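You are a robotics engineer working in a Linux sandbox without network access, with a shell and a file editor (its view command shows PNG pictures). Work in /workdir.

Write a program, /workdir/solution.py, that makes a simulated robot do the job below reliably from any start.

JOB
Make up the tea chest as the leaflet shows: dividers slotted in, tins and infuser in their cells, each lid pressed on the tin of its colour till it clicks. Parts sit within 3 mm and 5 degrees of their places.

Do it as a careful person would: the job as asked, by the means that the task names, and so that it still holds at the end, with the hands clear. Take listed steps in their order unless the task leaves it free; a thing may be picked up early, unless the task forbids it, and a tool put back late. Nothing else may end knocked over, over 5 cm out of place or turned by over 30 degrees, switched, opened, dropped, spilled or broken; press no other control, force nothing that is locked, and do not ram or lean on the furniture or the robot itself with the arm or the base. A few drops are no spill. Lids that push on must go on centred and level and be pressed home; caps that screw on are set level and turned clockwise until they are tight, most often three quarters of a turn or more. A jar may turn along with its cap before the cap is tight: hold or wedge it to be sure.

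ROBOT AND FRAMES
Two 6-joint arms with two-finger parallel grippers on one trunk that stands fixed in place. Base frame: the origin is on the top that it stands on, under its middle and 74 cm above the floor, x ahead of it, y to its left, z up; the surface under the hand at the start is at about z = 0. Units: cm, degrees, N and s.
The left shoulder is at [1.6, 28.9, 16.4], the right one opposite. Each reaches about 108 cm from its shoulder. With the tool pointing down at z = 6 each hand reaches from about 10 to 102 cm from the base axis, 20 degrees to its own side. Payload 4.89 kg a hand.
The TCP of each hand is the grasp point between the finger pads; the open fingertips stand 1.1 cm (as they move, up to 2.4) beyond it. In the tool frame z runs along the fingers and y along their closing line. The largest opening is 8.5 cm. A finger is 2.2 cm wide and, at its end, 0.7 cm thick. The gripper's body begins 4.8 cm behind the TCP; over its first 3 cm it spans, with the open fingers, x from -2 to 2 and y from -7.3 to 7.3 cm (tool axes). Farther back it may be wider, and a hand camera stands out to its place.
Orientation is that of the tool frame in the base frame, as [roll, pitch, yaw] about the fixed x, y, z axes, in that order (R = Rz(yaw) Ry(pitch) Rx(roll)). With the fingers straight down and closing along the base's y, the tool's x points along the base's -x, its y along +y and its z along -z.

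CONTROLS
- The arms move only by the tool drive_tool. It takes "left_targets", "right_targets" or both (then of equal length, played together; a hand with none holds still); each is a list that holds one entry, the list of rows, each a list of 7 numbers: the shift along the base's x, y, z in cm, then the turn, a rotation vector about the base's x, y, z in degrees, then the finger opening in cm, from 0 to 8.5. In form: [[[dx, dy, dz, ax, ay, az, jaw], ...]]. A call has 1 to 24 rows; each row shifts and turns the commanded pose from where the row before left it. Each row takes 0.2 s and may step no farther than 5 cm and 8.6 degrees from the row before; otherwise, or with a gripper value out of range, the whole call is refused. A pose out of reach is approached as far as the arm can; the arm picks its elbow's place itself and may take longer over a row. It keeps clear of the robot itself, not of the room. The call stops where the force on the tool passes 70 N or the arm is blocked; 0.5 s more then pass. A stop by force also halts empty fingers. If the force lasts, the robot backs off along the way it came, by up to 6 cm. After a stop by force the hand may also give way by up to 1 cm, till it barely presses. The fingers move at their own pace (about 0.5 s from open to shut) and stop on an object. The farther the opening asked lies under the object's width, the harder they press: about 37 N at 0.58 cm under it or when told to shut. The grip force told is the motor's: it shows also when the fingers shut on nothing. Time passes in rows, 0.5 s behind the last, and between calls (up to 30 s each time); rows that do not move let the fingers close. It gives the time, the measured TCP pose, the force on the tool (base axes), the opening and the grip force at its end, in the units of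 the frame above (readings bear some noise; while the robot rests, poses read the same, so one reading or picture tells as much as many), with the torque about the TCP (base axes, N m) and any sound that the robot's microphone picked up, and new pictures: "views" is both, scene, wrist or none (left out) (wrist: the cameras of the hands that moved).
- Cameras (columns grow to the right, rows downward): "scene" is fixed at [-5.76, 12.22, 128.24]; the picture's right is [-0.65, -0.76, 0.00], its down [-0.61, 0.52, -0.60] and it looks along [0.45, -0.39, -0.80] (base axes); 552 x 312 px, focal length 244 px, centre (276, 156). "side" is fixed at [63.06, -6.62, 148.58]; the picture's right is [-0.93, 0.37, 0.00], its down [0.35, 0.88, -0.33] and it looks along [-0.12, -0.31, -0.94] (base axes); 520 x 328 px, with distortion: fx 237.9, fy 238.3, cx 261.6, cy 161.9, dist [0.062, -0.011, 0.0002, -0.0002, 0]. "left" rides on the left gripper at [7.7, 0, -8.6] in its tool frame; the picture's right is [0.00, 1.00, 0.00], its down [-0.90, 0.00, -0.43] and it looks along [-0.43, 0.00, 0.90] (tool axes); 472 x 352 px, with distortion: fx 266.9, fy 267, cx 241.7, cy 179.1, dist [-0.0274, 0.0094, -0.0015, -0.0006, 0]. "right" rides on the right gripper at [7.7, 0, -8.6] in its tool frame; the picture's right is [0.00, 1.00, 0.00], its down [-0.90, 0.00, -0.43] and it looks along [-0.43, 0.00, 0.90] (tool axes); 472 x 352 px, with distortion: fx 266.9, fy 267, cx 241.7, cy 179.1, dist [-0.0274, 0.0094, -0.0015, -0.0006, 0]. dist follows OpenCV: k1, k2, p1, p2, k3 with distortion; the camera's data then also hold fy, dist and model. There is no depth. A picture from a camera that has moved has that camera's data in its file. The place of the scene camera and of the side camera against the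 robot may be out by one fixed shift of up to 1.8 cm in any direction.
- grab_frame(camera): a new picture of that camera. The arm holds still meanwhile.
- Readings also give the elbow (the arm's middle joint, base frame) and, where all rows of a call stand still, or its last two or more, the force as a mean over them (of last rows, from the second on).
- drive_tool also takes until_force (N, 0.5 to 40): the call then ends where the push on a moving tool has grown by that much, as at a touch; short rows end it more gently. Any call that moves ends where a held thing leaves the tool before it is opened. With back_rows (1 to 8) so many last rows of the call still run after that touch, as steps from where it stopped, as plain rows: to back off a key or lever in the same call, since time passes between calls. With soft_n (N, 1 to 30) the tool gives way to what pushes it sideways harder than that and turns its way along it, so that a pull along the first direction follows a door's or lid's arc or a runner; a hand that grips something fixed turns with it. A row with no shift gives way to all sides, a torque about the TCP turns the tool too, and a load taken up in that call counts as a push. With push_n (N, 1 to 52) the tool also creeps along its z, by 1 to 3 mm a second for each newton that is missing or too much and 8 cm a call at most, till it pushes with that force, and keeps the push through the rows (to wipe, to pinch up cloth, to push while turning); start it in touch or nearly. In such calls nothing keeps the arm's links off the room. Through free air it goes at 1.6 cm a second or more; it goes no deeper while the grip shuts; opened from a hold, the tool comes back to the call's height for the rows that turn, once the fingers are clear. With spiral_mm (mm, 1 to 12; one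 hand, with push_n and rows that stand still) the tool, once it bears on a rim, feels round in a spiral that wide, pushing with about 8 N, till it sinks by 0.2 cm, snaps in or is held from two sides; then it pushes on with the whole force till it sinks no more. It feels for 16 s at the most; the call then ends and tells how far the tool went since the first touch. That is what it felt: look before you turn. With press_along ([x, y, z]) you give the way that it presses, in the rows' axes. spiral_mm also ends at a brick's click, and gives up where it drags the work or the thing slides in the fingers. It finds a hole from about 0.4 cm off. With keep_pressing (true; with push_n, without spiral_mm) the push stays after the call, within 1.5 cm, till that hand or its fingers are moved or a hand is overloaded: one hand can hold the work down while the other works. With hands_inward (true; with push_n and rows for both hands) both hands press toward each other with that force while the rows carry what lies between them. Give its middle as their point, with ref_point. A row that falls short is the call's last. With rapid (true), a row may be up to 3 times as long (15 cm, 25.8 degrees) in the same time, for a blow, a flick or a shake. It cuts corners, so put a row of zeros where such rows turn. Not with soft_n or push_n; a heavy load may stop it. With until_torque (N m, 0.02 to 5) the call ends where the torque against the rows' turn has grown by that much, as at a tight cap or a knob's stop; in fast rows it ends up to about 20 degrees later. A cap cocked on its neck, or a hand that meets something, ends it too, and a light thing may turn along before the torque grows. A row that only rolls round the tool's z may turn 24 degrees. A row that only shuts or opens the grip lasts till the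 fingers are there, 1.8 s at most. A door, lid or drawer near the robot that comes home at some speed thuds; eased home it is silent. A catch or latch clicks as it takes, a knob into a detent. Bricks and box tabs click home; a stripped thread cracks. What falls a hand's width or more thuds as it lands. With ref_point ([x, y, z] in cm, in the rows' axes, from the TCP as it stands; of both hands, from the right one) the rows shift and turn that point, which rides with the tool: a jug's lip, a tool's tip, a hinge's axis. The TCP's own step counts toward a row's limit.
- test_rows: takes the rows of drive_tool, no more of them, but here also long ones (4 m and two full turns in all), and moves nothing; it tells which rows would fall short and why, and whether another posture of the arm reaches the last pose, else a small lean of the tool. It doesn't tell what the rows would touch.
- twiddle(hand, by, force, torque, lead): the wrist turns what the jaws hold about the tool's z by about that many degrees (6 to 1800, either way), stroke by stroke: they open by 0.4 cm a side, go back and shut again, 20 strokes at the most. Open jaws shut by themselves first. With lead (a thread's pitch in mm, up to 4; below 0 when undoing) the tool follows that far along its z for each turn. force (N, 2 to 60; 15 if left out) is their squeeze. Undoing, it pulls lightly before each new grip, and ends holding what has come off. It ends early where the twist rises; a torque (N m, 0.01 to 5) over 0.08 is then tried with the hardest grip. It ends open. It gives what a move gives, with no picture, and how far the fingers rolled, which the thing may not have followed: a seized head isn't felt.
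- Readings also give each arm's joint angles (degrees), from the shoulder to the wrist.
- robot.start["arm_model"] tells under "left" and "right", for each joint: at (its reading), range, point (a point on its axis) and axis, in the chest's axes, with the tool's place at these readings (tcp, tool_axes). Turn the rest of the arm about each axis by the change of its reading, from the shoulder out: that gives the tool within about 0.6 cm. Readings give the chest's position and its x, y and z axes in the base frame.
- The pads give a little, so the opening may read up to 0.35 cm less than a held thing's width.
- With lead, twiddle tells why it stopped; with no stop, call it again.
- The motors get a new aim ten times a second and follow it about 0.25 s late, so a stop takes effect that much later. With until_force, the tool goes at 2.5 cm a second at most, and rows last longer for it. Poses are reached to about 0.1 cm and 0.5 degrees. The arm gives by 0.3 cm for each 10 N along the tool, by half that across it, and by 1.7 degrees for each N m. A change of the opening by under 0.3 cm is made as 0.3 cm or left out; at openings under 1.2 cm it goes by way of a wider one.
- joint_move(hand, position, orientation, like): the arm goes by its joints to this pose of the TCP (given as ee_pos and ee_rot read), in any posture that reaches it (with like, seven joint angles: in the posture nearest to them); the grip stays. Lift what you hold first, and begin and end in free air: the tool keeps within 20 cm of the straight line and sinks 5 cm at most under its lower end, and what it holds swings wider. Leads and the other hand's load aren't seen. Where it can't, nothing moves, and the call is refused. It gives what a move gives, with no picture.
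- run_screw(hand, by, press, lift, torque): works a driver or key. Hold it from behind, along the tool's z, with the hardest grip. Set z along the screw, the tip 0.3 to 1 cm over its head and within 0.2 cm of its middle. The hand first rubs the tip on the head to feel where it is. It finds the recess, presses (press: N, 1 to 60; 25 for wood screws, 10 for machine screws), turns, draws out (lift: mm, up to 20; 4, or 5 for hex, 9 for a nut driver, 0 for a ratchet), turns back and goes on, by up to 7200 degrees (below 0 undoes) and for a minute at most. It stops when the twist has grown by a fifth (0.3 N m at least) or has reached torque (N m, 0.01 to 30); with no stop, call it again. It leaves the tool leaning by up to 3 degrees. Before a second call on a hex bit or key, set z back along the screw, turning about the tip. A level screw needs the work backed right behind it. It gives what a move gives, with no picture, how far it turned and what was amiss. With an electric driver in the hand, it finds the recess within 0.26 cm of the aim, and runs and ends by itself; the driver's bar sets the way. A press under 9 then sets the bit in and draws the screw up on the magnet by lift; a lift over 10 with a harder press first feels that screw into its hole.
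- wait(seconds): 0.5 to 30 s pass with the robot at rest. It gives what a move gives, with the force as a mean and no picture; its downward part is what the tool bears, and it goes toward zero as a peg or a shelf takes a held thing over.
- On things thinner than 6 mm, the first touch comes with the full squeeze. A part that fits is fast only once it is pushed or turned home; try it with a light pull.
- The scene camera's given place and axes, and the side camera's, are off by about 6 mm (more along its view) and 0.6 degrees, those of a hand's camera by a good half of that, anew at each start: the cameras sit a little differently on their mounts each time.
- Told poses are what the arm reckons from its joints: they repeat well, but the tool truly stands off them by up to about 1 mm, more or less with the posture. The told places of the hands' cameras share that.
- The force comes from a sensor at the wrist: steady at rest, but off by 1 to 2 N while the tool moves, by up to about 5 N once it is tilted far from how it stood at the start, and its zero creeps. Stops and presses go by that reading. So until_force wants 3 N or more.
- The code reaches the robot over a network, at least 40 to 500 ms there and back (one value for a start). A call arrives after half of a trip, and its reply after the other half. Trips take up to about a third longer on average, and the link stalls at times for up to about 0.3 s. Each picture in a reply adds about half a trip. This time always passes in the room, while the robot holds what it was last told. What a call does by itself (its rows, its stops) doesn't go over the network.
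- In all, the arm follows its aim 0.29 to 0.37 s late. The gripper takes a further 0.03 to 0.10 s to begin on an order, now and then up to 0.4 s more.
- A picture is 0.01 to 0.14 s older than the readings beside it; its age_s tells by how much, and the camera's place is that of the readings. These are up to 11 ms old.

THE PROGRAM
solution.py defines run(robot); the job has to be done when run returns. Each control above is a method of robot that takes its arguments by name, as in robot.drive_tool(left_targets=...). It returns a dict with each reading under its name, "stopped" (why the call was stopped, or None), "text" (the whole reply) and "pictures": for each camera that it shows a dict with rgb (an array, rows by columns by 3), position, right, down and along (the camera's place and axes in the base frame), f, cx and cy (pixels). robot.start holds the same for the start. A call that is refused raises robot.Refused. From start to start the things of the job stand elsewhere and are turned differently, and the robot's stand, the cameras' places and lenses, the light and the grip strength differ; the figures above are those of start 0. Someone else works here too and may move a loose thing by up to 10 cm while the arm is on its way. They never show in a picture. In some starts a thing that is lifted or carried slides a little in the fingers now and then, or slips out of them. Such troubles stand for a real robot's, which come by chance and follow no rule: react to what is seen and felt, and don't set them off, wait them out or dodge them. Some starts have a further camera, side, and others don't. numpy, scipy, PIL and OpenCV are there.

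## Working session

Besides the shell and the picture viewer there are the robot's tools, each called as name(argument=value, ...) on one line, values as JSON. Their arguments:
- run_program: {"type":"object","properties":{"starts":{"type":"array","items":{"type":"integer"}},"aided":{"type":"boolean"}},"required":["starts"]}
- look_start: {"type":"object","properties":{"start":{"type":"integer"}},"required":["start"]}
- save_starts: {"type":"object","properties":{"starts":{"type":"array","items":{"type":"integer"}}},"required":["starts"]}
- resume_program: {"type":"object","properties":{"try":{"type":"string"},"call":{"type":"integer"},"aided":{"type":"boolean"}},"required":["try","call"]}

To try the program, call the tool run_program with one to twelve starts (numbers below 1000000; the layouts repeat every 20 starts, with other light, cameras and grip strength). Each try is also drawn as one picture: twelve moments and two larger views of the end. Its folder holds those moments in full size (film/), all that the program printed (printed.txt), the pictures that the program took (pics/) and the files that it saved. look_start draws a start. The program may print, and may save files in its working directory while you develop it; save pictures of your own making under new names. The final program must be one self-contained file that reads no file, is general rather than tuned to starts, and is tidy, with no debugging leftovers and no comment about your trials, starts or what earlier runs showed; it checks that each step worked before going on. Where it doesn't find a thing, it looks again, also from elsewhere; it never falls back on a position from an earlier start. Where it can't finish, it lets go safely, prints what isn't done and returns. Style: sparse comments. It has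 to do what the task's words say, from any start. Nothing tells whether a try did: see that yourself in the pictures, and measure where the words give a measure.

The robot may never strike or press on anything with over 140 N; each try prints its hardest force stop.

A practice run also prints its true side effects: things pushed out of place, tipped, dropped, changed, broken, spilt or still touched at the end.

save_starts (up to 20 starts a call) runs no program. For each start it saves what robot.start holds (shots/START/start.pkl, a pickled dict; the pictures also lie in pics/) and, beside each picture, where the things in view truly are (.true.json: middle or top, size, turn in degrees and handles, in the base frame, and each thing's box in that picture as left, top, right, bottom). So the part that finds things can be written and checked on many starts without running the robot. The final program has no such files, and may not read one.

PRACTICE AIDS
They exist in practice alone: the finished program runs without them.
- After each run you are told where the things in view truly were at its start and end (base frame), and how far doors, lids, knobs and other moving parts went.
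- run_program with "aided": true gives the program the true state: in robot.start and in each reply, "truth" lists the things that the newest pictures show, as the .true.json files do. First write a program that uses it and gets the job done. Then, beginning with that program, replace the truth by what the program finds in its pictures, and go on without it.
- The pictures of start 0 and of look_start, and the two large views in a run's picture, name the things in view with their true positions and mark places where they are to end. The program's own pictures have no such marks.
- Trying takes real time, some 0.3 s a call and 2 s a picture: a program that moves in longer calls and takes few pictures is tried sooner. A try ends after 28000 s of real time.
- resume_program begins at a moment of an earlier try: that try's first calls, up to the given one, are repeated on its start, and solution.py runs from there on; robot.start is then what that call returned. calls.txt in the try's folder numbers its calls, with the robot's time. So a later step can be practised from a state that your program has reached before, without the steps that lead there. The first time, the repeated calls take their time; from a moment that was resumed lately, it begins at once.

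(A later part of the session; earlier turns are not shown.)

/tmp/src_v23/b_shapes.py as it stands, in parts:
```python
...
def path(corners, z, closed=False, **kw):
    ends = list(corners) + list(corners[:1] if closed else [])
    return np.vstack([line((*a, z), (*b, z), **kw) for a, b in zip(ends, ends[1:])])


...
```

run_program(starts=[90,91,92,93,94,95,96,97,98,99], aided=false)

```text
start 90: the program ran to its end; ended at 1134 s after 543 calls; force stops 0; side effects: none; picture: runs/044_start90/film.png
truly, at the start (base frame, cm): wooden tea chest middle [29.7, -5.5, 2.4], turned 19.0 degrees; long divider middle [44.5, -29.8, 2.8], turned -90.0 degrees; short divider middle [33.5, -29.8, 2.8], turned -90.0 degrees; short divider middle [39.0, -29.8, 2.8], turned -90.0 degrees; red tea tin middle [23.7, 21.4, 5.8], turned -75.0 degrees; blue tea tin middle [29.8, 33.3, 5.8], turned -75.0 degrees; green tea tin middle [41.1, 25.9, 5.8], turned -75.0 degrees; yellow tea tin middle [32.4, 23.7, 5.8], turned -75.0 degrees; purple tea tin middle [21.1, 31.0, 5.8], turned -75.0 degrees; tea infuser middle [38.5, 35.6, 5.5], turned -75.0 degrees; red tin lid middle [28.3, -37.3, 2.8], turned -90.0 degrees; blue tin lid middle [22.4, -25.9, 2.8], turned -90.0 degrees; green tin lid middle [28.4, -22.3, 2.8], turned -90.0 degrees; yellow tin lid middle [22.3, -33.5, 2.8], turned -90.0 degrees; purple tin lid middle [28.3, -29.8, 2.8], turned -90.0 degrees; tea chest leaflet middle [62.4, 10.5, 13.3], turned -85.0 degrees
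truly, at the end (base frame, cm): wooden tea chest middle [29.7, -5.5, 2.4], turned 19.0 degrees; long divider middle [29.7, -5.5, 2.8], turned 20.0 degrees; short divider middle [26.8, -6.5, 2.8], turned 109.0 degrees; short divider middle [32.5, -4.5, 2.8], turned 109.0 degrees; red tea tin middle [22.9, -4.7, 4.6], turned -161.0 degrees; blue tea tin middle [28.7, -2.6, 4.6], turned -70.0 degrees; green tea tin middle [34.5, -0.6, 4.6], turned -71.0 degrees; yellow tea tin middle [24.9, -10.4, 4.6], turned -163.0 degrees; purple tea tin middle [36.5, -6.2, 4.6], turned 109.0 degrees; tea infuser middle [30.7, -8.4, 4.3], turned -116.0 degrees; red tin lid middle [22.9, -4.7, 8.2], turned -11.0 degrees; blue tin lid middle [28.7, -2.6, 8.2], turned -55.0 degrees; green tin lid middle [34.5, -0.6, 8.2], turned -71.0 degrees; yellow tin lid middle [24.9, -10.4, 8.2], turned -55.0 degrees; purple tin lid middle [36.5, -6.2, 8.2], turned -41.0 degrees; divider board middle [33.5, -29.8, 1.0], turned -90.0 degrees
purple tin: stopped in row 19 (left hand): the held thing left the tool; the commanded pose is now the measured one
purple tin: it has fallen over and must be stood up first
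yellow lid: stopped in row 8 (right hand): the held thing left the tool; the commanded pose is now the measured one
The tea chest is made up.

start 91: the program ran to its end; ended at 1022 s after 507 calls; force stops 0; side effects: none; picture: runs/044_start91/film.png
truly, at the start (base frame, cm): wooden tea chest middle [33.4, -8.2, 2.4], turned 173.0 degrees; long divider middle [43.4, -33.8, 2.8], turned -79.0 degrees; short divider middle [32.6, -36.0, 2.8], turned -79.0 degrees; short divider middle [38.0, -34.9, 2.8], turned -79.0 degrees; red tea tin middle [23.3, 13.0, 5.8], turned -80.0 degrees; blue tea tin middle [30.3, 24.4, 5.8], turned -80.0 degrees; green tea tin middle [41.0, 16.2, 5.8], turned -80.0 degrees; yellow tea tin middle [32.1, 14.6, 5.8], turned -80.0 degrees; purple tea tin middle [21.5, 22.8, 5.8], turned -80.0 degrees; tea infuser middle [39.2, 26.1, 5.5], turned -80.0 degrees; red tin lid middle [29.0, -44.3, 2.8], turned -79.0 degrees; blue tin lid middle [20.9, -34.4, 2.8], turned -79.0 degrees; green tin lid middle [26.1, -29.6, 2.8], turned -79.0 degrees; yellow tin lid middle [22.4, -41.9, 2.8], turned -79.0 degrees; purple tin lid middle [27.5, -37.0, 2.8], turned -79.0 degrees; tea chest leaflet middle [58.9, 4.3, 13.3], turned -88.0 degrees
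truly, at the end (base frame, cm): wooden tea chest middle [33.4, -8.2, 2.4], turned 173.0 degrees; long divider middle [33.4, -8.2, 2.8], turned -7.0 degrees; short divider middle [30.4, -7.8, 2.8], turned 83.0 degrees; short divider middle [36.4, -8.5, 2.8], turned 83.0 degrees; red tea tin middle [39.1, -11.9, 4.6], turned -7.0 degrees; blue tea tin middle [33.0, -11.3, 4.6], turned -95.0 degrees; green tea tin middle [27.0, -10.5, 4.6], turned -97.0 degrees; yellow tea tin middle [39.9, -5.8, 4.6], turned 172.0 degrees; purple tea tin middle [27.7, -4.4, 4.6], turned 173.0 degrees; tea infuser middle [33.7, -5.3, 4.3], turned -127.0 degrees; red tin lid middle [39.1, -11.9, 8.2], turned -10.0 degrees; blue tin lid middle [33.0, -11.3, 8.2], turned -69.0 degrees; green tin lid middle [27.0, -10.5, 8.2], turned -41.0 degrees; yellow tin lid middle [39.9, -5.8, 8.2], turned -42.0 degrees; purple tin lid middle [27.7, -4.4, 8.2], turned -10.0 degrees; divider board middle [32.6, -36.0, 1.0], turned -79.0 degrees
yellow tin: it slid in the fingers
yellow tin: it slid in the fingers
yellow tin: it slid in the fingers
The tea chest is made up.

start 92: the program ran to its end; ended at 964 s after 448 calls; force stops 0; side effects: none; picture: runs/044_start92/film.png
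truly, at the start (base frame, cm): wooden tea chest middle [32.1, -16.3, 2.4], turned -163.0 degrees; long divider middle [42.7, -38.9, 2.8], turned -82.0 degrees; short divider middle [31.8, -40.5, 2.8], turned -82.0 degrees; short divider middle [37.2, -39.7, 2.8], turned -82.0 degrees; red tea tin middle [24.6, 11.8, 5.8], turned -77.0 degrees; blue tea tin middle [31.2, 23.5, 5.8], turned -77.0 degrees; green tea tin middle [42.2, 15.8, 5.8], turned -77.0 degrees; yellow tea tin middle [33.4, 13.8, 5.8], turned -77.0 degrees; purple tea tin middle [22.4, 21.5, 5.8], turned -77.0 degrees; tea infuser middle [39.9, 25.5, 5.5], turned -77.0 degrees; red tin lid middle [27.7, -48.6, 2.8], turned -82.0 degrees; blue tin lid middle [20.1, -38.3, 2.8], turned -82.0 degrees; green tin lid middle [25.5, -33.8, 2.8], turned -82.0 degrees; yellow tin lid middle [21.2, -45.9, 2.8], turned -82.0 degrees; purple tin lid middle [26.6, -41.2, 2.8], turned -82.0 degrees; tea chest leaflet middle [61.0, -20.7, 13.3], turned -87.0 degrees
truly, at the end (base frame, cm): wooden tea chest middle [32.1, -16.3, 2.4], turned -163.0 degrees; long divider middle [32.1, -16.3, 2.8], turned 16.0 degrees; short divider middle [29.1, -17.1, 2.8], turned 106.0 degrees; short divider middle [35.0, -15.5, 2.8], turned 106.0 degrees; red tea tin middle [38.9, -17.5, 4.6], turned -73.0 degrees; blue tea tin middle [33.0, -19.3, 4.6], turned -73.0 degrees; green tea tin middle [27.1, -21.0, 4.6], turned -73.0 degrees; yellow tea tin middle [37.1, -11.7, 4.6], turned -164.0 degrees; purple tea tin middle [25.3, -15.2, 4.6], turned -163.0 degrees; tea infuser middle [31.2, -13.4, 4.3], turned -104.0 degrees; red tin lid middle [38.9, -17.5, 8.2], turned -5.0 degrees; blue tin lid middle [33.0, -19.3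, 8.2], turned -66.0 degrees; green tin lid middle [27.1, -21.0, 8.2], turned -65.0 degrees; yellow tin lid middle [37.1, -11.7, 8.2], turned -36.0 degrees; purple tin lid middle [25.3, -15.2, 8.2], turned -19.0 degrees; divider board middle [31.8, -40.5, 1.0], turned -82.0 degrees
yellow tin: it slid in the fingers
The tea chest is made up.

start 93: the program ran to its end; ended at 1062 s after 530 calls; force stops 0; side effects: none; picture: runs/044_start93/film.png
truly, at the start (base frame, cm): wooden tea chest middle [31.9, -3.7, 2.4], turned 25.0 degrees; long divider middle [46.3, -28.5, 2.8], turned -93.0 degrees; short divider middle [35.3, -27.9, 2.8], turned -93.0 degrees; short divider middle [40.8, -28.2, 2.8], turned -93.0 degrees; red tea tin middle [21.6, 22.0, 5.8], turned -107.0 degrees; blue tea tin middle [33.2, 28.9, 5.8], turned -107.0 degrees; green tea tin middle [38.8, 16.6, 5.8], turned -107.0 degrees; yellow tea tin middle [30.2, 19.3, 5.8], turned -107.0 degrees; purple tea tin middle [24.6, 31.6, 5.8], turned -107.0 degrees; tea infuser middle [41.8, 26.2, 5.5], turned -107.0 degrees; red tin lid middle [29.7, -35.1, 2.8], turned -93.0 degrees; blue tin lid middle [24.4, -23.4, 2.8], turned -93.0 degrees; green tin lid middle [30.6, -20.1, 2.8], turned -93.0 degrees; yellow tin lid middle [23.9, -31.0, 2.8], turned -93.0 degrees; purple tin lid middle [30.1, -27.6, 2.8], turned -93.0 degrees; tea chest leaflet middle [64.7, 7.6, 13.3], turned -96.0 degrees
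truly, at the end (base frame, cm): wooden tea chest middle [31.8, -3.7, 2.4], turned 25.0 degrees; long divider middle [31.8, -3.7, 2.8], turned -155.0 degrees; short divider middle [29.0, -5.0, 2.8], turned -65.0 degrees; short divider middle [34.6, -2.4, 2.8], turned -65.0 degrees; red tea tin middle [25.0, -3.6, 4.6], turned -155.0 degrees; blue tea tin middle [30.5, -0.9, 4.6], turned -63.0 degrees; green tea tin middle [36.0, 1.7, 4.6], turned -65.0 degrees; yellow tea tin middle [27.6, -9.1, 4.6], turned -155.0 degrees; purple tea tin middle [38.7, -3.9, 4.6], turned 115.0 degrees; tea infuser middle [33.0, -6.4, 4.3], turned -126.0 degrees; red tin lid middle [25.0, -3.6, 8.2], turned -37.0 degrees; blue tin lid middle [30.5, -0.9, 8.2], turned -67.0 degrees; green tin lid middle [36.0, 1.7, 8.2], turned -69.0 degrees; yellow tin lid middle [27.6, -9.1, 8.2], turned -54.0 degrees; purple tin lid middle [38.7, -3.9, 8.2], turned -44.0 degrees; divider board middle [35.3, -27.9, 1.0], turned -93.0 degrees
short divider: it did not go in
red lid: it slid in the fingers
purple tin: stopped in row 14 (left hand): the held thing left the tool; the commanded pose is now the measured one
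purple tin: it has fallen over and must be stood up first
The tea chest is made up.

start 94: the program ran to its end; ended at 2198 s after 1026 calls; force stops 0; side effects: none; picture: runs/044_start94/film.png
truly, at the start (base frame, cm): wooden tea chest middle [33.6, -8.4, 2.4], turned -172.0 degrees; long divider middle [43.2, -43.6, 2.8], turned -110.0 degrees; short divider middle [32.8, -39.8, 2.8], turned -110.0 degrees; short divider middle [38.0, -41.7, 2.8], turned -110.0 degrees; red tea tin middle [25.5, 14.0, 5.8], turned -94.0 degrees; blue tea tin middle [35.2, 23.3, 5.8], turned -94.0 degrees; green tea tin middle [43.4, 12.7, 5.8], turned -94.0 degrees; yellow tea tin middle [34.5, 13.3, 5.8], turned -94.0 degrees; purple tea tin middle [26.2, 24.0, 5.8], turned -94.0 degrees; tea infuser middle [44.2, 22.6, 5.5], turned -94.0 degrees; red tin lid middle [25.4, -45.1, 2.8], turned -110.0 degrees; blue tin lid middle [23.6, -32.4, 2.8], turned -110.0 degrees; green tin lid middle [30.5, -31.0, 2.8], turned -110.0 degrees; yellow tin lid middle [21.0, -39.6, 2.8], turned -110.0 degrees; purple tin lid middle [27.9, -38.1, 2.8], turned -110.0 degrees; tea chest leaflet middle [65.7, -6.5, 13.3], turned -78.0 degrees
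truly, at the end (base frame, cm): wooden tea chest middle [33.6, -8.4, 2.4], turned -172.0 degrees; long divider middle [33.6, -8.3, 2.8], turned 8.0 degrees; short divider middle [36.6, -7.9, 2.8], turned 97.0 degrees; short divider middle [30.6, -8.7, 2.8], turned 97.0 degrees; red tea tin middle [40.0, -10.5, 4.6], turned -172.0 degrees; blue tea tin middle [34.0, -11.4, 4.6], turned -82.0 degrees; green tea tin middle [28.0, -12.2, 4.6], turned -82.0 degrees; yellow tea tin middle [34.6, 13.3, 5.8], turned -4.0 degrees; purple tea tin middle [26.2, 24.0, 5.8], turned -94.0 degrees; tea infuser middle [44.2, 22.7, 5.5], turned -94.0 degrees; red tin lid middle [40.0, -10.5, 8.2], turned -73.0 degrees; blue tin lid middle [34.0, -11.4, 8.2], turned -106.0 degrees; green tin lid middle [28.0, -12.2, 8.2], turned -72.0 degrees; yellow tin lid middle [21.0, -39.6, 2.8], turned -110.0 degrees; purple tin lid middle [27.9, -38.1, 2.8], turned -110.0 degrees; divider board middle [32.8, -39.8, 1.0], turned -110.0 degrees
blue lid: it slid in the fingers
yellow tin: it slid in the fingers
yellow tin: stopped in row 8 (left hand): the held thing left the tool; the commanded pose is now the measured one
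yellow tin: it is not where it seems to be
yellow tin: it is not where it seems to be
yellow tin: it is not where it seems to be
yellow tin: it has fallen over and must be stood up first
yellow tin: the yellow tin is not to be seen
yellow tin: the yellow tin is not to be seen
yellow tin: the yellow tin is not to be seen
yellow tin: given up
Not in place: yellow tin, purple tin, yellow lid, purple lid, infuser

start 95: the program ran to its end; ended at 919 s after 456 calls; force stops 0; side effects: none; picture: runs/044_start95/film.png
truly, at the start (base frame, cm): wooden tea chest middle [27.0, -0.5, 2.4], turned -18.0 degrees; long divider middle [37.9, -24.6, 2.8], turned -82.0 degrees; short divider middle [27.0, -26.1, 2.8], turned -82.0 degrees; short divider middle [32.5, -25.3, 2.8], turned -82.0 degrees; red tea tin middle [18.3, 23.4, 5.8], turned -101.0 degrees; blue tea tin middle [29.1, 31.5, 5.8], turned -101.0 degrees; green tea tin middle [36.0, 20.0, 5.8], turned -101.0 degrees; yellow tea tin middle [27.2, 21.7, 5.8], turned -101.0 degrees; purple tea tin middle [20.2, 33.3, 5.8], turned -101.0 degrees; tea infuser middle [37.9, 29.8, 5.5], turned -101.0 degrees; red tin lid middle [22.9, -34.3, 2.8], turned -82.0 degrees; blue tin lid middle [15.4, -23.9, 2.8], turned -82.0 degrees; green tin lid middle [20.8, -19.4, 2.8], turned -82.0 degrees; yellow tin lid middle [16.5, -31.4, 2.8], turned -82.0 degrees; purple tin lid middle [21.9, -26.8, 2.8], turned -82.0 degrees; tea chest leaflet middle [55.8, 1.3, 13.3], turned -90.0 degrees
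truly, at the end (base frame, cm): wooden tea chest middle [27.0, -0.5, 2.4], turned -18.0 degrees; long divider middle [27.1, -0.4, 2.8], turned -18.0 degrees; short divider middle [30.0, -1.4, 2.8], turned 72.0 degrees; short divider middle [24.1, 0.5, 2.8], turned 72.0 degrees; red tea tin middle [22.2, 4.2, 4.6], turned -18.0 degrees; blue tea tin middle [28.0, 2.5, 4.6], turned -108.0 degrees; green tea tin middle [33.7, 0.5, 4.6], turned -108.0 degrees; yellow tea tin middle [20.2, -1.4, 4.6], turned 160.0 degrees; purple tea tin middle [32.0, -5.2, 4.6], turned 161.0 degrees; tea infuser middle [26.1, -3.4, 4.3], turned -169.0 degrees; red tin lid middle [22.2, 4.2, 8.2], turned -55.0 degrees; blue tin lid middle [28.0, 2.5, 8.2], turned -85.0 degrees; green tin lid middle [33.7, 0.5, 8.2], turned -69.0 degrees; yellow tin lid middle [20.2, -1.4, 8.2], turned -57.0 degrees; purple tin lid middle [32.0, -5.2, 8.2], turned -41.0 degrees; tea tin board middle [28.1, 26.6, 1.0], turned -101.0 degrees
red tin: it slid in the fingers
The tea chest is made up.

start 96: the program ran to its end; ended at 968 s after 426 calls; force stops 0; side effects: none; picture: runs/044_start96/film.png
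truly, at the start (base frame, cm): wooden tea chest middle [29.9, -0.9, 2.4], turned -16.0 degrees; long divider middle [45.7, -26.4, 2.8], turned -93.0 degrees; short divider middle [34.7, -25.9, 2.8], turned -93.0 degrees; short divider middle [40.2, -26.2, 2.8], turned -93.0 degrees; red tea tin middle [24.8, 21.0, 5.8], turned -92.0 degrees; blue tea tin middle [34.1, 30.7, 5.8], turned -92.0 degrees; green tea tin middle [42.8, 20.5, 5.8], turned -92.0 degrees; yellow tea tin middle [33.8, 20.7, 5.8], turned -92.0 degrees; purple tea tin middle [25.1, 31.0, 5.8], turned -92.0 degrees; tea infuser middle [43.1, 30.5, 5.5], turned -92.0 degrees; red tin lid middle [29.2, -33.1, 2.8], turned -93.0 degrees; blue tin lid middle [23.7, -21.6, 2.8], turned -93.0 degrees; green tin lid middle [29.9, -18.1, 2.8], turned -93.0 degrees; yellow tin lid middle [23.3, -29.1, 2.8], turned -93.0 degrees; purple tin lid middle [29.5, -25.6, 2.8], turned -93.0 degrees; tea chest leaflet middle [62.4, -10.0, 13.3], turned -89.0 degrees
truly, at the end (base frame, cm): wooden tea chest middle [29.9, -0.9, 2.4], turned -16.0 degrees; long divider middle [29.9, -0.8, 2.8], turned 164.0 degrees; short divider middle [27.0, 0.0, 2.8], turned -106.0 degrees; short divider middle [32.9, -1.7, 2.8], turned -106.0 degrees; red tea tin middle [24.9, 3.7, 4.6], turned -106.0 degrees; blue tea tin middle [30.8, 2.0, 4.6], turned -106.0 degrees; green tea tin middle [36.6, 0.3, 4.6], turned -107.0 degrees; yellow tea tin middle [23.2, -1.9, 4.6], turned 164.0 degrees; purple tea tin middle [35.0, -5.4, 4.6], turned 163.0 degrees; tea infuser middle [29.0, -3.8, 4.3], turned -153.0 degrees; red tin lid middle [24.9, 3.7, 8.2], turned -19.0 degrees; blue tin lid middle [30.8, 2.0, 8.2], turned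 -63.0 degrees; green tin lid middle [36.6, 0.3, 8.2], turned -64.0 degrees; yellow tin lid middle [23.2, -1.9, 8.2], turned -49.0 degrees; purple tin lid middle [35.0, -5.4, 8.2], turned -65.0 degrees; divider board middle [34.7, -25.9, 1.0], turned -93.0 degrees
purple tin: the grip is amiss
The tea chest is made up.

start 97: the program ran to its end; ended at 986 s after 453 calls; force stops 0; side effects: none; picture: runs/044_start97/film.png
truly, at the start (base frame, cm): wooden tea chest middle [32.7, -3.0, 2.4], turned -6.0 degrees; long divider middle [43.9, -29.9, 2.8], turned -87.0 degrees; short divider middle [32.9, -30.5, 2.8], turned -87.0 degrees; short divider middle [38.4, -30.2, 2.8], turned -87.0 degrees; red tea tin middle [22.0, 19.3, 5.8], turned -99.0 degrees; blue tea tin middle [32.5, 27.8, 5.8], turned -99.0 degrees; green tea tin middle [39.8, 16.5, 5.8], turned -99.0 degrees; yellow tea tin middle [30.9, 17.9, 5.8], turned -99.0 degrees; purple tea tin middle [23.6, 29.2, 5.8], turned -99.0 degrees; tea infuser middle [41.4, 26.4, 5.5], turned -99.0 degrees; red tin lid middle [28.1, -38.3, 2.8], turned -87.0 degrees; blue tin lid middle [21.5, -27.3, 2.8], turned -87.0 degrees; green tin lid middle [27.3, -23.3, 2.8], turned -87.0 degrees; yellow tin lid middle [21.9, -34.9, 2.8], turned -87.0 degrees; purple tin lid middle [27.7, -30.8, 2.8], turned -87.0 degrees; tea chest leaflet middle [65.8, -5.3, 13.3], turned -83.0 degrees
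truly, at the end (base frame, cm): wooden tea chest middle [32.7, -3.0, 2.4], turned -6.0 degrees; long divider middle [32.6, -3.0, 2.8], turned -7.0 degrees; short divider middle [29.6, -2.6, 2.8], turned 84.0 degrees; short divider middle [35.7, -3.4, 2.8], turned 84.0 degrees; red tea tin middle [26.9, 0.8, 4.6], turned -6.0 degrees; blue tea tin middle [33.1, -0.1, 4.6], turned -96.0 degrees; green tea tin middle [39.0, -0.6, 4.6], turned -96.0 degrees; yellow tea tin middle [26.3, -5.3, 4.6], turned 174.0 degrees; purple tea tin middle [38.5, -6.7, 4.6], turned 172.0 degrees; tea infuser middle [32.4, -6.2, 4.3], turned -153.0 degrees; red tin lid middle [26.9, 0.8, 8.2], turned -3.0 degrees; blue tin lid middle [33.1, -0.1, 8.2], turned -62.0 degrees; green tin lid middle [39.0, -0.6, 8.2], turned -62.0 degrees; yellow tin lid middle [26.3, -5.3, 8.2], turned -62.0 degrees; purple tin lid middle [38.5, -6.7, 8.2], turned -49.0 degrees; divider board middle [32.9, -30.5, 1.0], turned -87.0 degrees
red tin: the fingers met something
The tea chest is made up.

start 98: the program ran to its end; ended at 908 s after 466 calls; force stops 0; side effects: none; picture: runs/044_start98/film.png
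truly, at the start (base frame, cm): wooden tea chest middle [34.6, -5.2, 2.4], turned 31.0 degrees; long divider middle [44.0, -30.5, 2.8], turned -91.0 degrees; short divider middle [33.0, -30.4, 2.8], turned -91.0 degrees; short divider middle [38.5, -30.5, 2.8], turned -91.0 degrees; red tea tin middle [25.4, 19.5, 5.8], turned -82.0 degrees; blue tea tin middle [33.0, 30.6, 5.8], turned -82.0 degrees; green tea tin middle [43.2, 21.9, 5.8], turned -82.0 degrees; yellow tea tin middle [34.3, 20.7, 5.8], turned -82.0 degrees; purple tea tin middle [24.1, 29.5, 5.8], turned -82.0 degrees; tea infuser middle [41.9, 31.8, 5.5], turned -82.0 degrees; red tin lid middle [27.7, -37.8, 2.8], turned -91.0 degrees; blue tin lid middle [21.8, -26.5, 2.8], turned -91.0 degrees; green tin lid middle [27.9, -22.8, 2.8], turned -91.0 degrees; yellow tin lid middle [21.7, -34.1, 2.8], turned -91.0 degrees; purple tin lid middle [27.8, -30.3, 2.8], turned -91.0 degrees; tea chest leaflet middle [64.6, -10.7, 13.3], turned -87.0 degrees
truly, at the end (base frame, cm): wooden tea chest middle [34.6, -5.2, 2.4], turned 31.0 degrees; long divider middle [34.6, -5.2, 2.8], turned 31.0 degrees; short divider middle [32.0, -6.8, 2.8], turned 121.0 degrees; short divider middle [37.2, -3.7, 2.8], turned 121.0 degrees; red tea tin middle [27.8, -5.7, 4.6], turned -149.0 degrees; blue tea tin middle [33.0, -2.6, 4.6], turned -59.0 degrees; green tea tin middle [38.4, 0.5, 4.6], turned -59.0 degrees; yellow tea tin middle [31.0, -11.1, 4.6], turned -150.0 degrees; purple tea tin middle [41.4, -4.7, 4.6], turned -59.0 degrees; tea infuser middle [36.2, -8.0, 4.3], turned -93.0 degrees; red tin lid middle [27.8, -5.7, 8.2], turned -18.0 degrees; blue tin lid middle [33.0, -2.6, 8.2], turned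 -45.0 degrees; green tin lid middle [38.4, 0.5, 8.2], turned -74.0 degrees; yellow tin lid middle [31.0, -11.1, 8.2], turned -75.0 degrees; purple tin lid middle [41.4, -4.7, 8.2], turned -30.0 degrees; divider board middle [33.0, -30.4, 1.0], turned -91.0 degrees
red lid: it slid in the fingers
The tea chest is made up.

start 99: the program ran to its end; ended at 874 s after 432 calls; force stops 0; side effects: none; picture: runs/044_start99/film.png
truly, at the start (base frame, cm): wooden tea chest middle [34.8, -2.8, 2.4], turned -158.0 degrees; long divider middle [42.2, -34.2, 2.8], turned -77.0 degrees; short divider middle [31.5, -36.6, 2.8], turned -77.0 degrees; short divider middle [36.8, -35.4, 2.8], turned -77.0 degrees; red tea tin middle [26.0, 18.5, 5.8], turned -90.0 degrees; blue tea tin middle [35.0, 28.5, 5.8], turned -90.0 degrees; green tea tin middle [44.0, 18.5, 5.8], turned -90.0 degrees; yellow tea tin middle [35.0, 18.5, 5.8], turned -90.0 degrees; purple tea tin middle [26.0, 28.5, 5.8], turned -90.0 degrees; tea infuser middle [44.0, 28.5, 5.5], turned -90.0 degrees; red tin lid middle [28.0, -45.1, 2.8], turned -77.0 degrees; blue tin lid middle [19.7, -35.3, 2.8], turned -77.0 degrees; green tin lid middle [24.7, -30.4, 2.8], turned -77.0 degrees; yellow tin lid middle [21.4, -42.8, 2.8], turned -77.0 degrees; purple tin lid middle [26.4, -37.7, 2.8], turned -77.0 degrees; tea chest leaflet middle [63.9, -10.3, 13.3], turned -83.0 degrees
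truly, at the end (base frame, cm): wooden tea chest middle [34.8, -2.8, 2.4], turned -158.0 degrees; long divider middle [34.8, -2.8, 2.8], turned 22.0 degrees; short divider middle [31.9, -3.9, 2.8], turned 112.0 degrees; short divider middle [37.6, -1.6, 2.8], turned 112.0 degrees; red tea tin middle [41.6, -3.3, 4.6], turned -158.0 degrees; blue tea tin middle [35.9, -5.6, 4.6], turned -68.0 degrees; green tea tin middle [30.2, -7.8, 4.6], turned -68.0 degrees; yellow tea tin middle [39.3, 2.4, 4.6], turned -158.0 degrees; purple tea tin middle [27.9, -2.2, 4.6], turned -159.0 degrees; tea infuser middle [33.6, 0.1, 4.3], turned -113.0 degrees; red tin lid middle [41.6, -3.3, 8.2], turned 5.0 degrees; blue tin lid middle [35.9, -5.6, 8.2], turned -71.0 degrees; green tin lid middle [30.2, -7.8, 8.2], turned -41.0 degrees; yellow tin lid middle [39.3, 2.4, 8.2], turned -41.0 degrees; purple tin lid middle [27.9, -2.2, 8.2], turned -27.0 degrees; divider board middle [31.5, -36.6, 1.0], turned -77.0 degrees
The tea chest is made up.
```

```bash
cd /workdir; ls runs/044_start94/pics/*.png | xargs -n1 basename | sed 's/.png//;s/_left/L/;s/_right/R/' | tr '\n' ' '; cat > m2.py <<'E'
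import sys,glob,cv2,numpy as np,os
d=sys.argv[1]; ns=[int(x) for x in sys.argv[2].split(',')]; cols=int(sys.argv[3]) if len(sys.argv)>3 else 4; z=float(sys.argv[4]) if len(sys.argv)>4 else 1
ims=[]
for n in ns:
    f=glob.glob(f'runs/{d}/pics/{n:03d}_*.png')[0]; im=cv2.resize(cv2.imread(f),None,fx=z,fy=z,interpolation=cv2.INTER_CUBIC); cv2.putText(im,os.path.basename(f)[:-4],(3,16),0,0.6,(0,255,255),1); ims.append(im)
while len(ims)%cols: ims.append(ims[0]*0)
cv2.imwrite('v/a.png',np.vstack([np.hstack(ims[i:i+cols]) for i in range(0,len(ims),cols)]))
E
```

```text
000L 000R 000_scene 000_side 007L 011L 015L 020R 024R 027R 035L 039L 043L 047L 051L 056R 060R 064R 068R 072R 080R 085R 092R 1001R 1004R 1007R 1011L 1014L 1017L 1021R 1024R 1027R 1031L 1034L 1037L 103R 1040L 1043L 1048R 1051R 1054R 1058L 1061L 1064L 1067L 1070L 1073L 1077R 107R 1080R 1083R 1086R 1089R 1092R 112R 119R 132R 136R 141R 148R 158R 163L 167L 173L 182L 185L 189L 195L 205L 208L 212L 218L 226L 234R 238R 242R 252R 264R 268R 272R 291R 296R 300R 310R 319R 323R 327R 338R 347L 351L 356L 367L 371L 378L 381L 384L 389R 392R 395R 399L 402L 406L 409L 415R 420L 424L 428L 432L 435L 438L 441L 444L 449R 452R 455R 460L 464L 467L 471L 474L 477L 481R 484R 487R 493L 497L 500L 503L 506L 509L 513R 516R 519R 524L 527L 530L 534R 537R 540R 544L 547L 551L 554L 557L 561R 564R 567R 571L 575L 578L 581L 584L 588R 591R 594R 599L 604L 607L 612L 616L 619L 624L 628L 631L 635L 638L 641L 645R 648R 651R 656L 660L 663L 667L 670L 673L 677R 680R 683R 687L 690L 693L 696L 699L 704R 707R 710R 714L 717L 721L 724L 727L 731L 736L 739L 742L 745L 748L 752R 755R 758R 763L 767L 770L 774L 777L 780L 784R 787R 790R 795L 799L 802L 805L 808L 811L 816R 819R 822R 826L 829L 832L 835L 839L 843L 857L 860L 863L 866L 869L 872L 876R 879R 882R 886L 889L 892L 895L 898L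 902L 906R 909R 912R 915R 918R 921R 925L 928L 931L 935R 938R 941R 946L 949L 952L 955L 958L 962R 965R 968R 972L 975L 978L 981L 984L 987L 991R 994R 997R 
```

```bash
cd /workdir && python m2.py 044_start94 347,356,367,371,378,381,384,399,402,406,409,415,420,424,428,432 4
```

```text
(no output)
```

View /workdir/v/a.png

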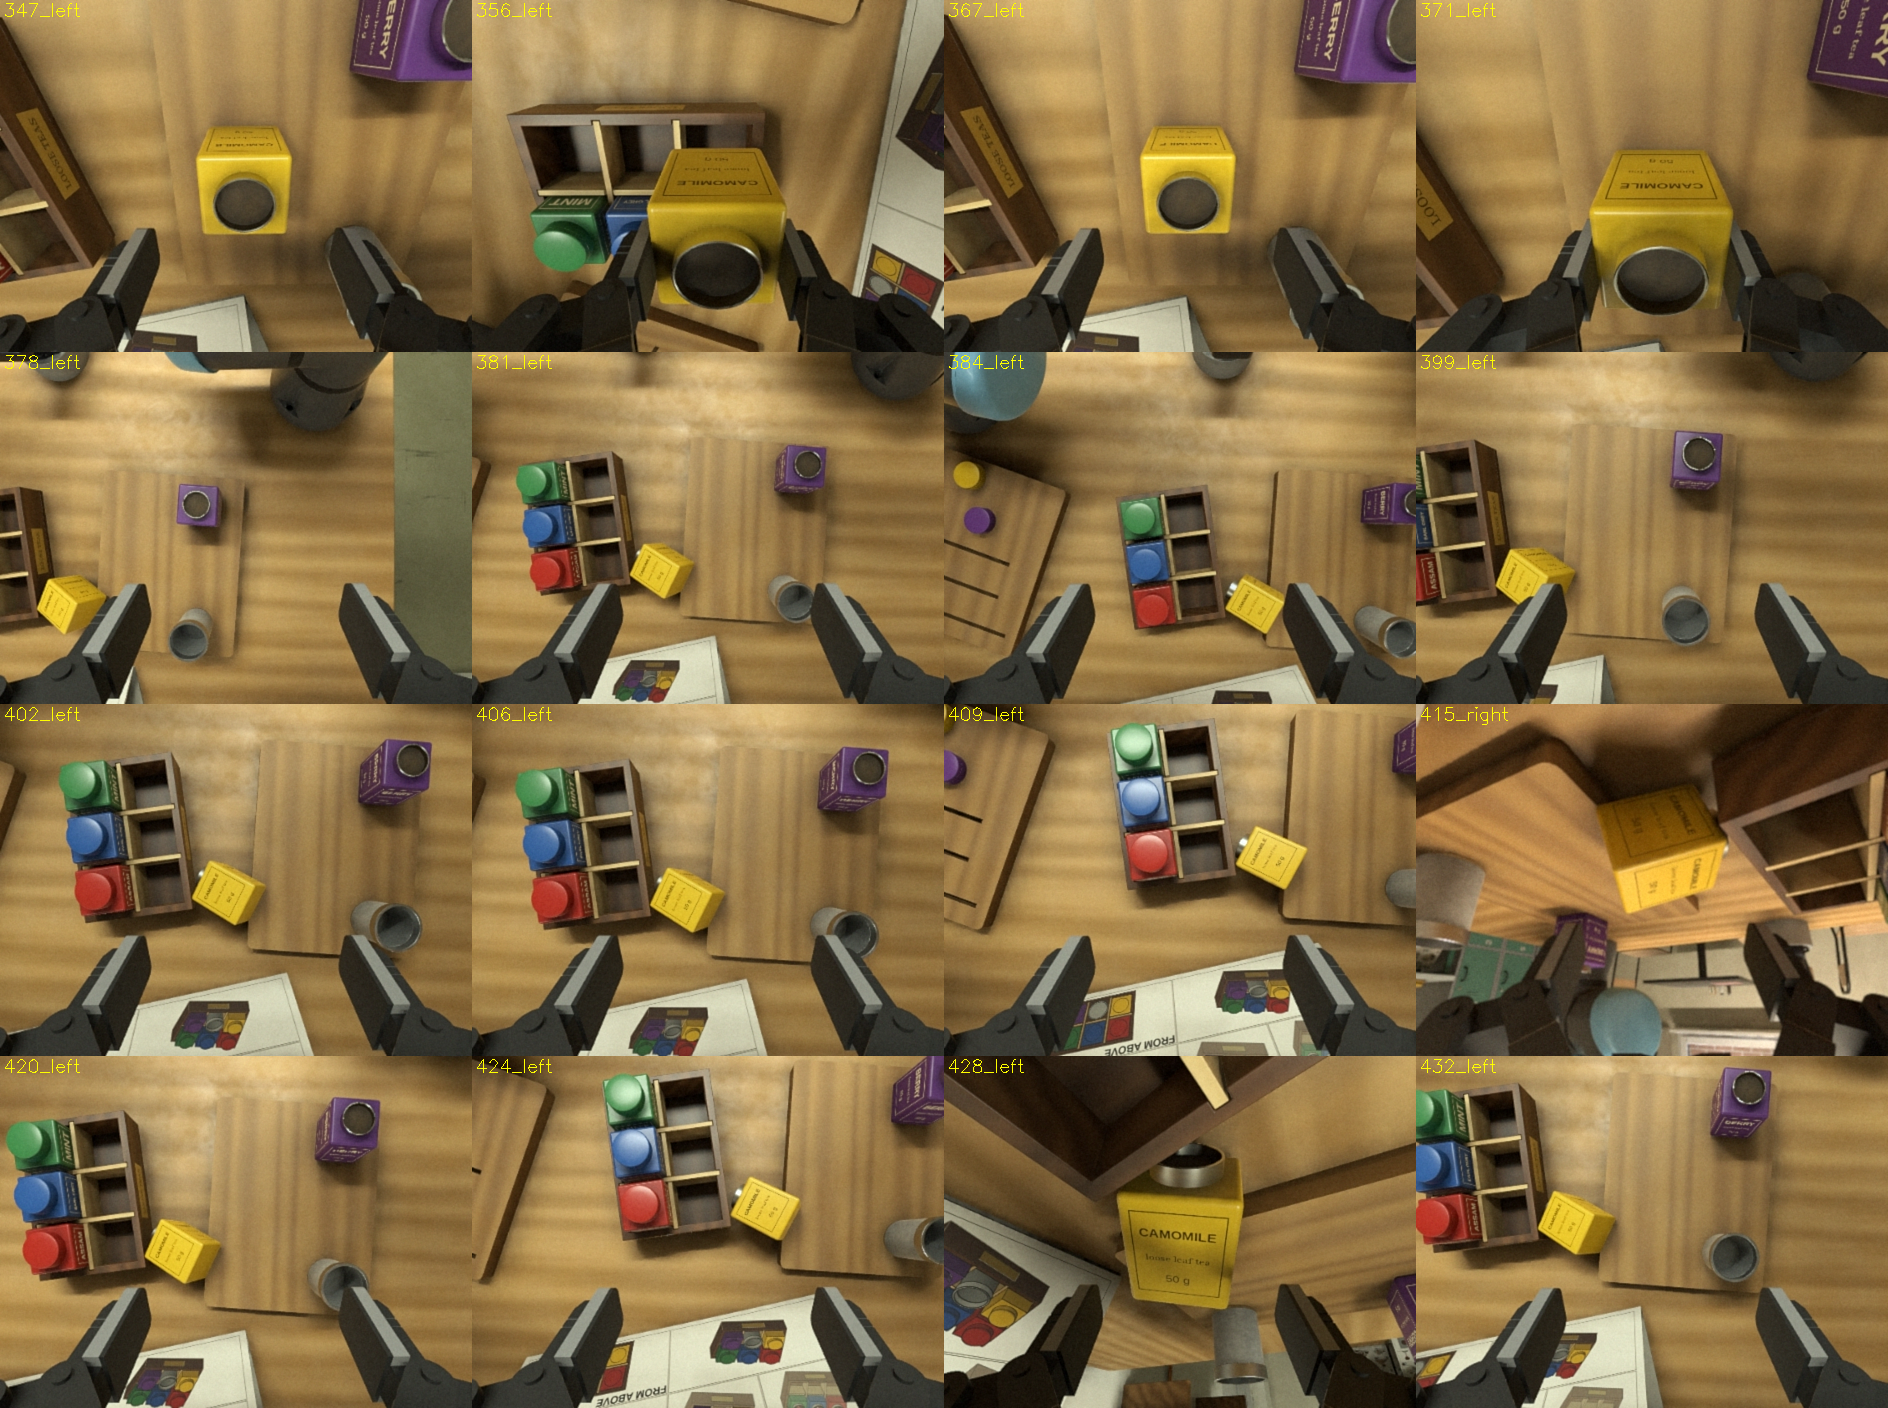

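```bash
cd /workdir && python m2.py 044_start94 624,724,731,826,829,832,835,839,843,857,860,863 4
```

```text
(no output)
```

View /workdir/v/a.png

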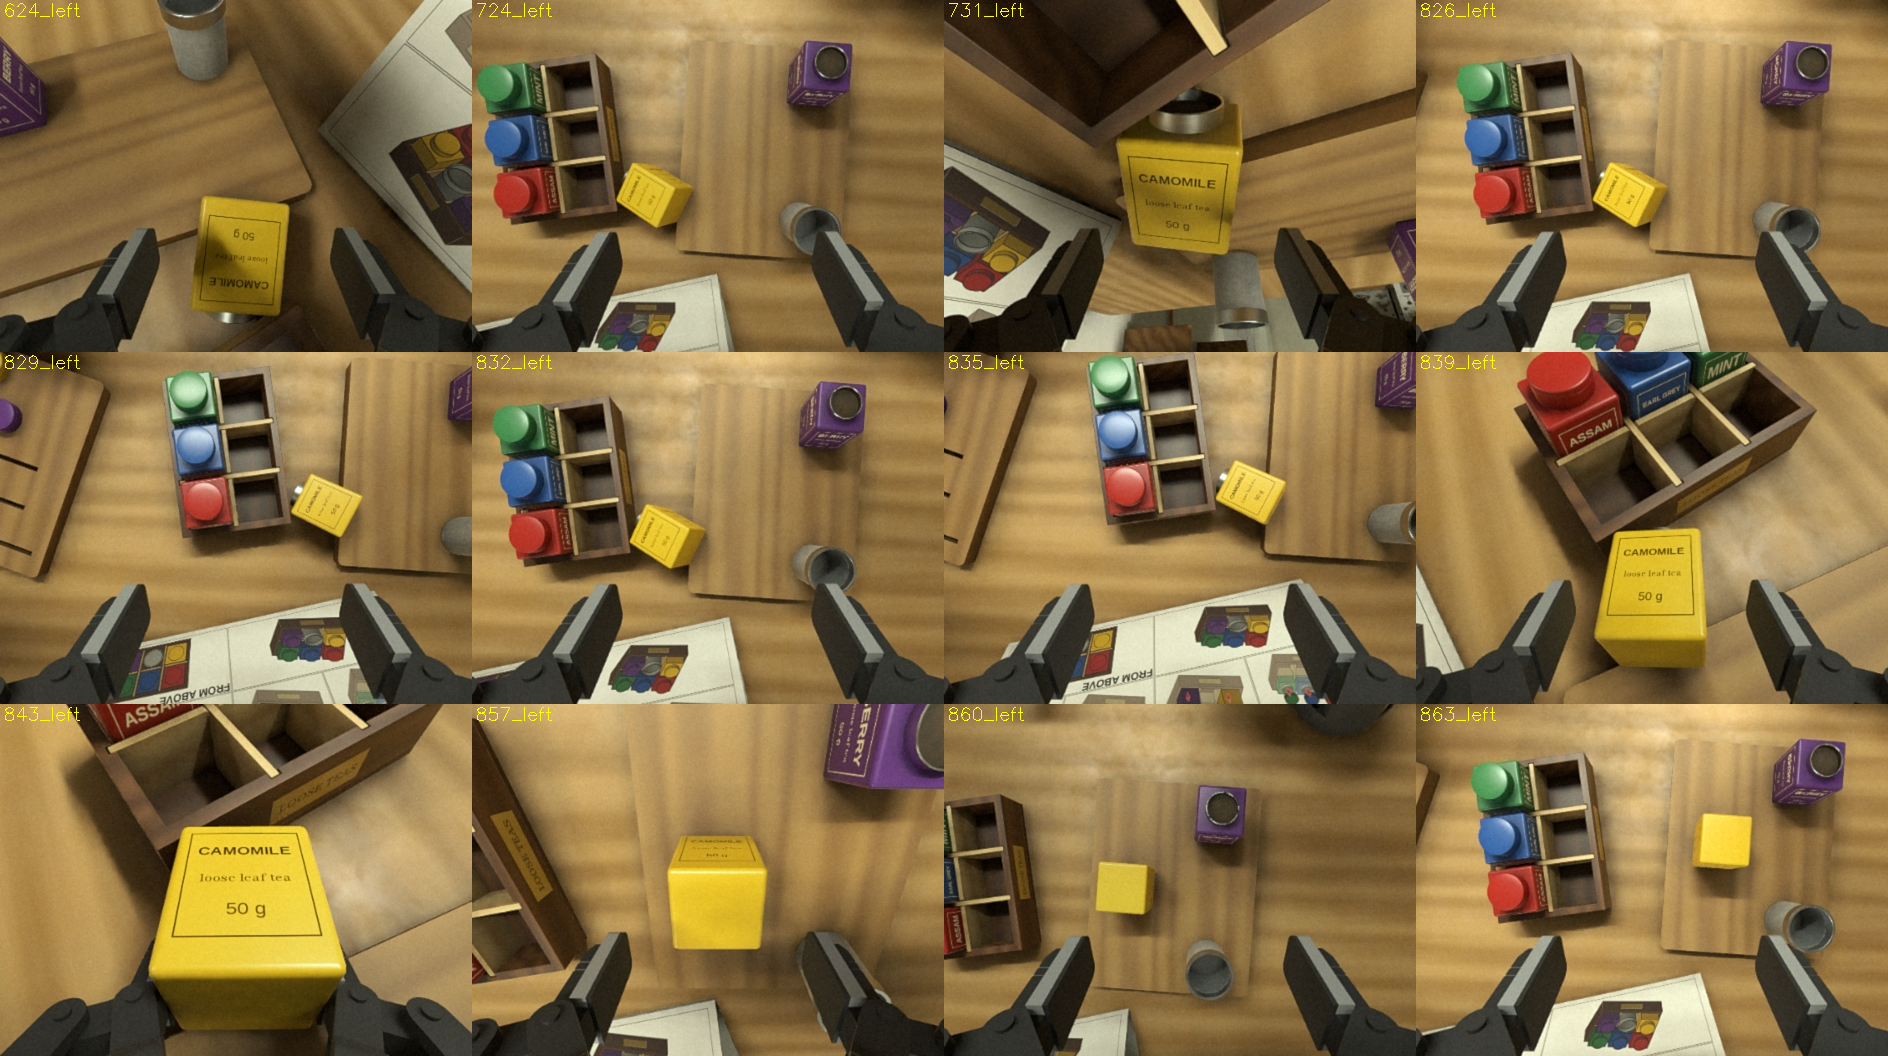

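```bash
cd /workdir && cat t12.py; for r in 044_start90 044_start93 041_start67; do echo $r; ls runs/$r/pics/*.png | xargs -n1 basename | sed 's/.png//;s/_left/L/;s/_right/R/' | tr '\n' ' '; echo; done; grep -l "fallen over" runs/*/printed.txt; grep -h "left the tool" runs/*/printed.txt | cut -d: -f1 | sort | uniq -c; grep -l "left the tool" runs/*/printed.txt
```

```text
from dev import *
import time
def job():
    j=Job.__new__(Job); j.chest=Thing('chest',Chest()); j.parts=leaflet_steps(j.chest); j.things=[j.chest]+j.parts; return j
for d in sys.argv[1:]:
    V=loadrun(d); k=next(v.n for v in V if all(p is not None for n,p,c in v.world))
    mounts={v.arm.name:v.arm.mount for v in V[k:]}
    vs=V[:6]
    for v in vs: v.arm.mount=mounts.get(v.arm.name,v.arm.mount); v.mask_fingers()
    j=job(); j.chest.pose=V[k].world[0][1]; o=[]
    for part in sorted(j.parts, key=lambda part: -part.shape.half.prod()):
        ok=j.recognise(part,vs,*BENCH)
        e=min(norm(gap(p,part.pose)[:3]) for n,p,c in V[k].world if n==part.name) if ok else -1
        o.append(f'{e:.2f}')
    print(d,*o)
044_start90
000L 000R 000_scene 000_side 008L 011L 015L 020R 024R 027R 035L 039L 043L 047L 051L 056R 060R 064R 068R 072R 079R 083R 090R 103R 106R 111R 118R 141R 145R 150R 157R 168R 173L 177L 183L 193L 196L 200L 206L 216L 219L 223L 229L 237L 258R 262R 266R 278R 303R 307R 312R 323R 332R 336R 340R 352R 361L 364L 367L 370L 374L 379L 389L 395L 399L 407L 410L 413L 417R 420R 424R 428L 431L 437L 441L 457L 461L 466L 474L 482R 486R 496L 499L 502L 507R 510R 513R 516R 519R 525R 529R 533R 543R 551R 555R 559R 569R 577L 581L 587L 597L 
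044_start93
000L 000R 000_scene 000_side 007L 011L 015L 020R 024R 027R 035L 039L 043L 047L 051L 056R 060R 064R 068R 072R 077R 082R 088R 103R 107R 112R 117R 161R 166R 170R 201R 205R 209R 214R 229R 233L 238L 243L 253L 256L 260L 266L 274L 277L 282L 287L 296L 300R 304R 309R 321R 326R 330R 341R 350R 354R 358R 368R 376R 381R 386R 395R 404L 408L 413L 423L 426L 430L 437L 440L 444L 448R 451R 454R 458L 462L 467L 471L 485L 489L 494L 502L 510R 514R 518R 530R 539R 543R 547R 557R 566L 570L 575L 584L 
041_start67
000L 000R 000_scene 000_side 010L 014L 018L 023R 027R 031R 038L 042L 046L 050L 054L 060R 064R 068R 072R 075R 080R 085R 091R 111R 117R 122R 128R 134R 139R 153R 159R 163R 185L 188L 194R 199R 204R 217R 220R 224R 230R 239R 243R 247R 252R 259R 264R 268R 279R 285L 289L 296L 300L 303L 307R 310R 313R 318L 321L 324L 328L 333L 342L 345L 349L 355L 366L 369L 374L 379L 388L 409R 413R 417R 432R 440R 444R 450R 460R 468R 473R 478R 488R 497L 501L 506L 514L 518L 523L 528L 538L 546R 551R 555R 566R 574R 579R 583R 593R 601L 606L 611L 620L 
runs/028_start13/printed.txt
runs/029_start13/printed.txt
runs/030_start13/printed.txt
runs/044_start90/printed.txt
runs/044_start93/printed.txt
runs/044_start94/printed.txt
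      1 <run_path>.Trouble
      1 blue lid
      4 blue tin
      5 infuser
      2 long divider
      1 purple lid
      5 purple tin
      6 red tin
      2 short divider
      2 yellow lid
      2 yellow tin
runs/013_start0/printed.txt
runs/014_start0/printed.txt
runs/014_start4/printed.txt
runs/017_start3/printed.txt
runs/017_start6/printed.txt
runs/023_start13/printed.txt
runs/029_start13/printed.txt
runs/031_start18/printed.txt
runs/031_start29/printed.txt
runs/032_start40/printed.txt
runs/032_start44/printed.txt
runs/032_start48/printed.txt
runs/033_start51/printed.txt
runs/033_start53/printed.txt
runs/033_start54/printed.txt
runs/033_start56/printed.txt
runs/033_start59/printed.txt
runs/041_start64/printed.txt
runs/041_start67/printed.txt
runs/042_start71/printed.txt
runs/042_start74/printed.txt
runs/044_start90/printed.txt
runs/044_start93/printed.txt
runs/044_start94/printed.txt
```

```bash
cd /workdir && python - <<'E'
import sys,glob,cv2,numpy as np,os
def grab(d,lo,hi):
    fs=sorted(glob.glob(f'runs/{d}/pics/*_left.png'),key=lambda f:int(os.path.basename(f).split('_')[0]))
    return [f for f in fs if lo<=int(os.path.basename(f).split('_')[0])<=hi]
ims=[]
for f in grab('044_start90',345,440)[:20]+grab('044_start93',395,480)[:20]:
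    im=cv2.resize(cv2.imread(f),None,fx=.62,fy=.62,interpolation=cv2.INTER_AREA); cv2.putText(im,f[14:16]+' '+os.path.basename(f)[:3],(3,16),0,0.6,(0,255,255),1); ims.append(im)
cols=6
while len(ims)%cols: ims.append(ims[0]*0)
cv2.imwrite('v/a.png',np.vstack([np.hstack(ims[i:i+cols]) for i in range(0,len(ims),cols)]))
E
```

```text
(no output)
```

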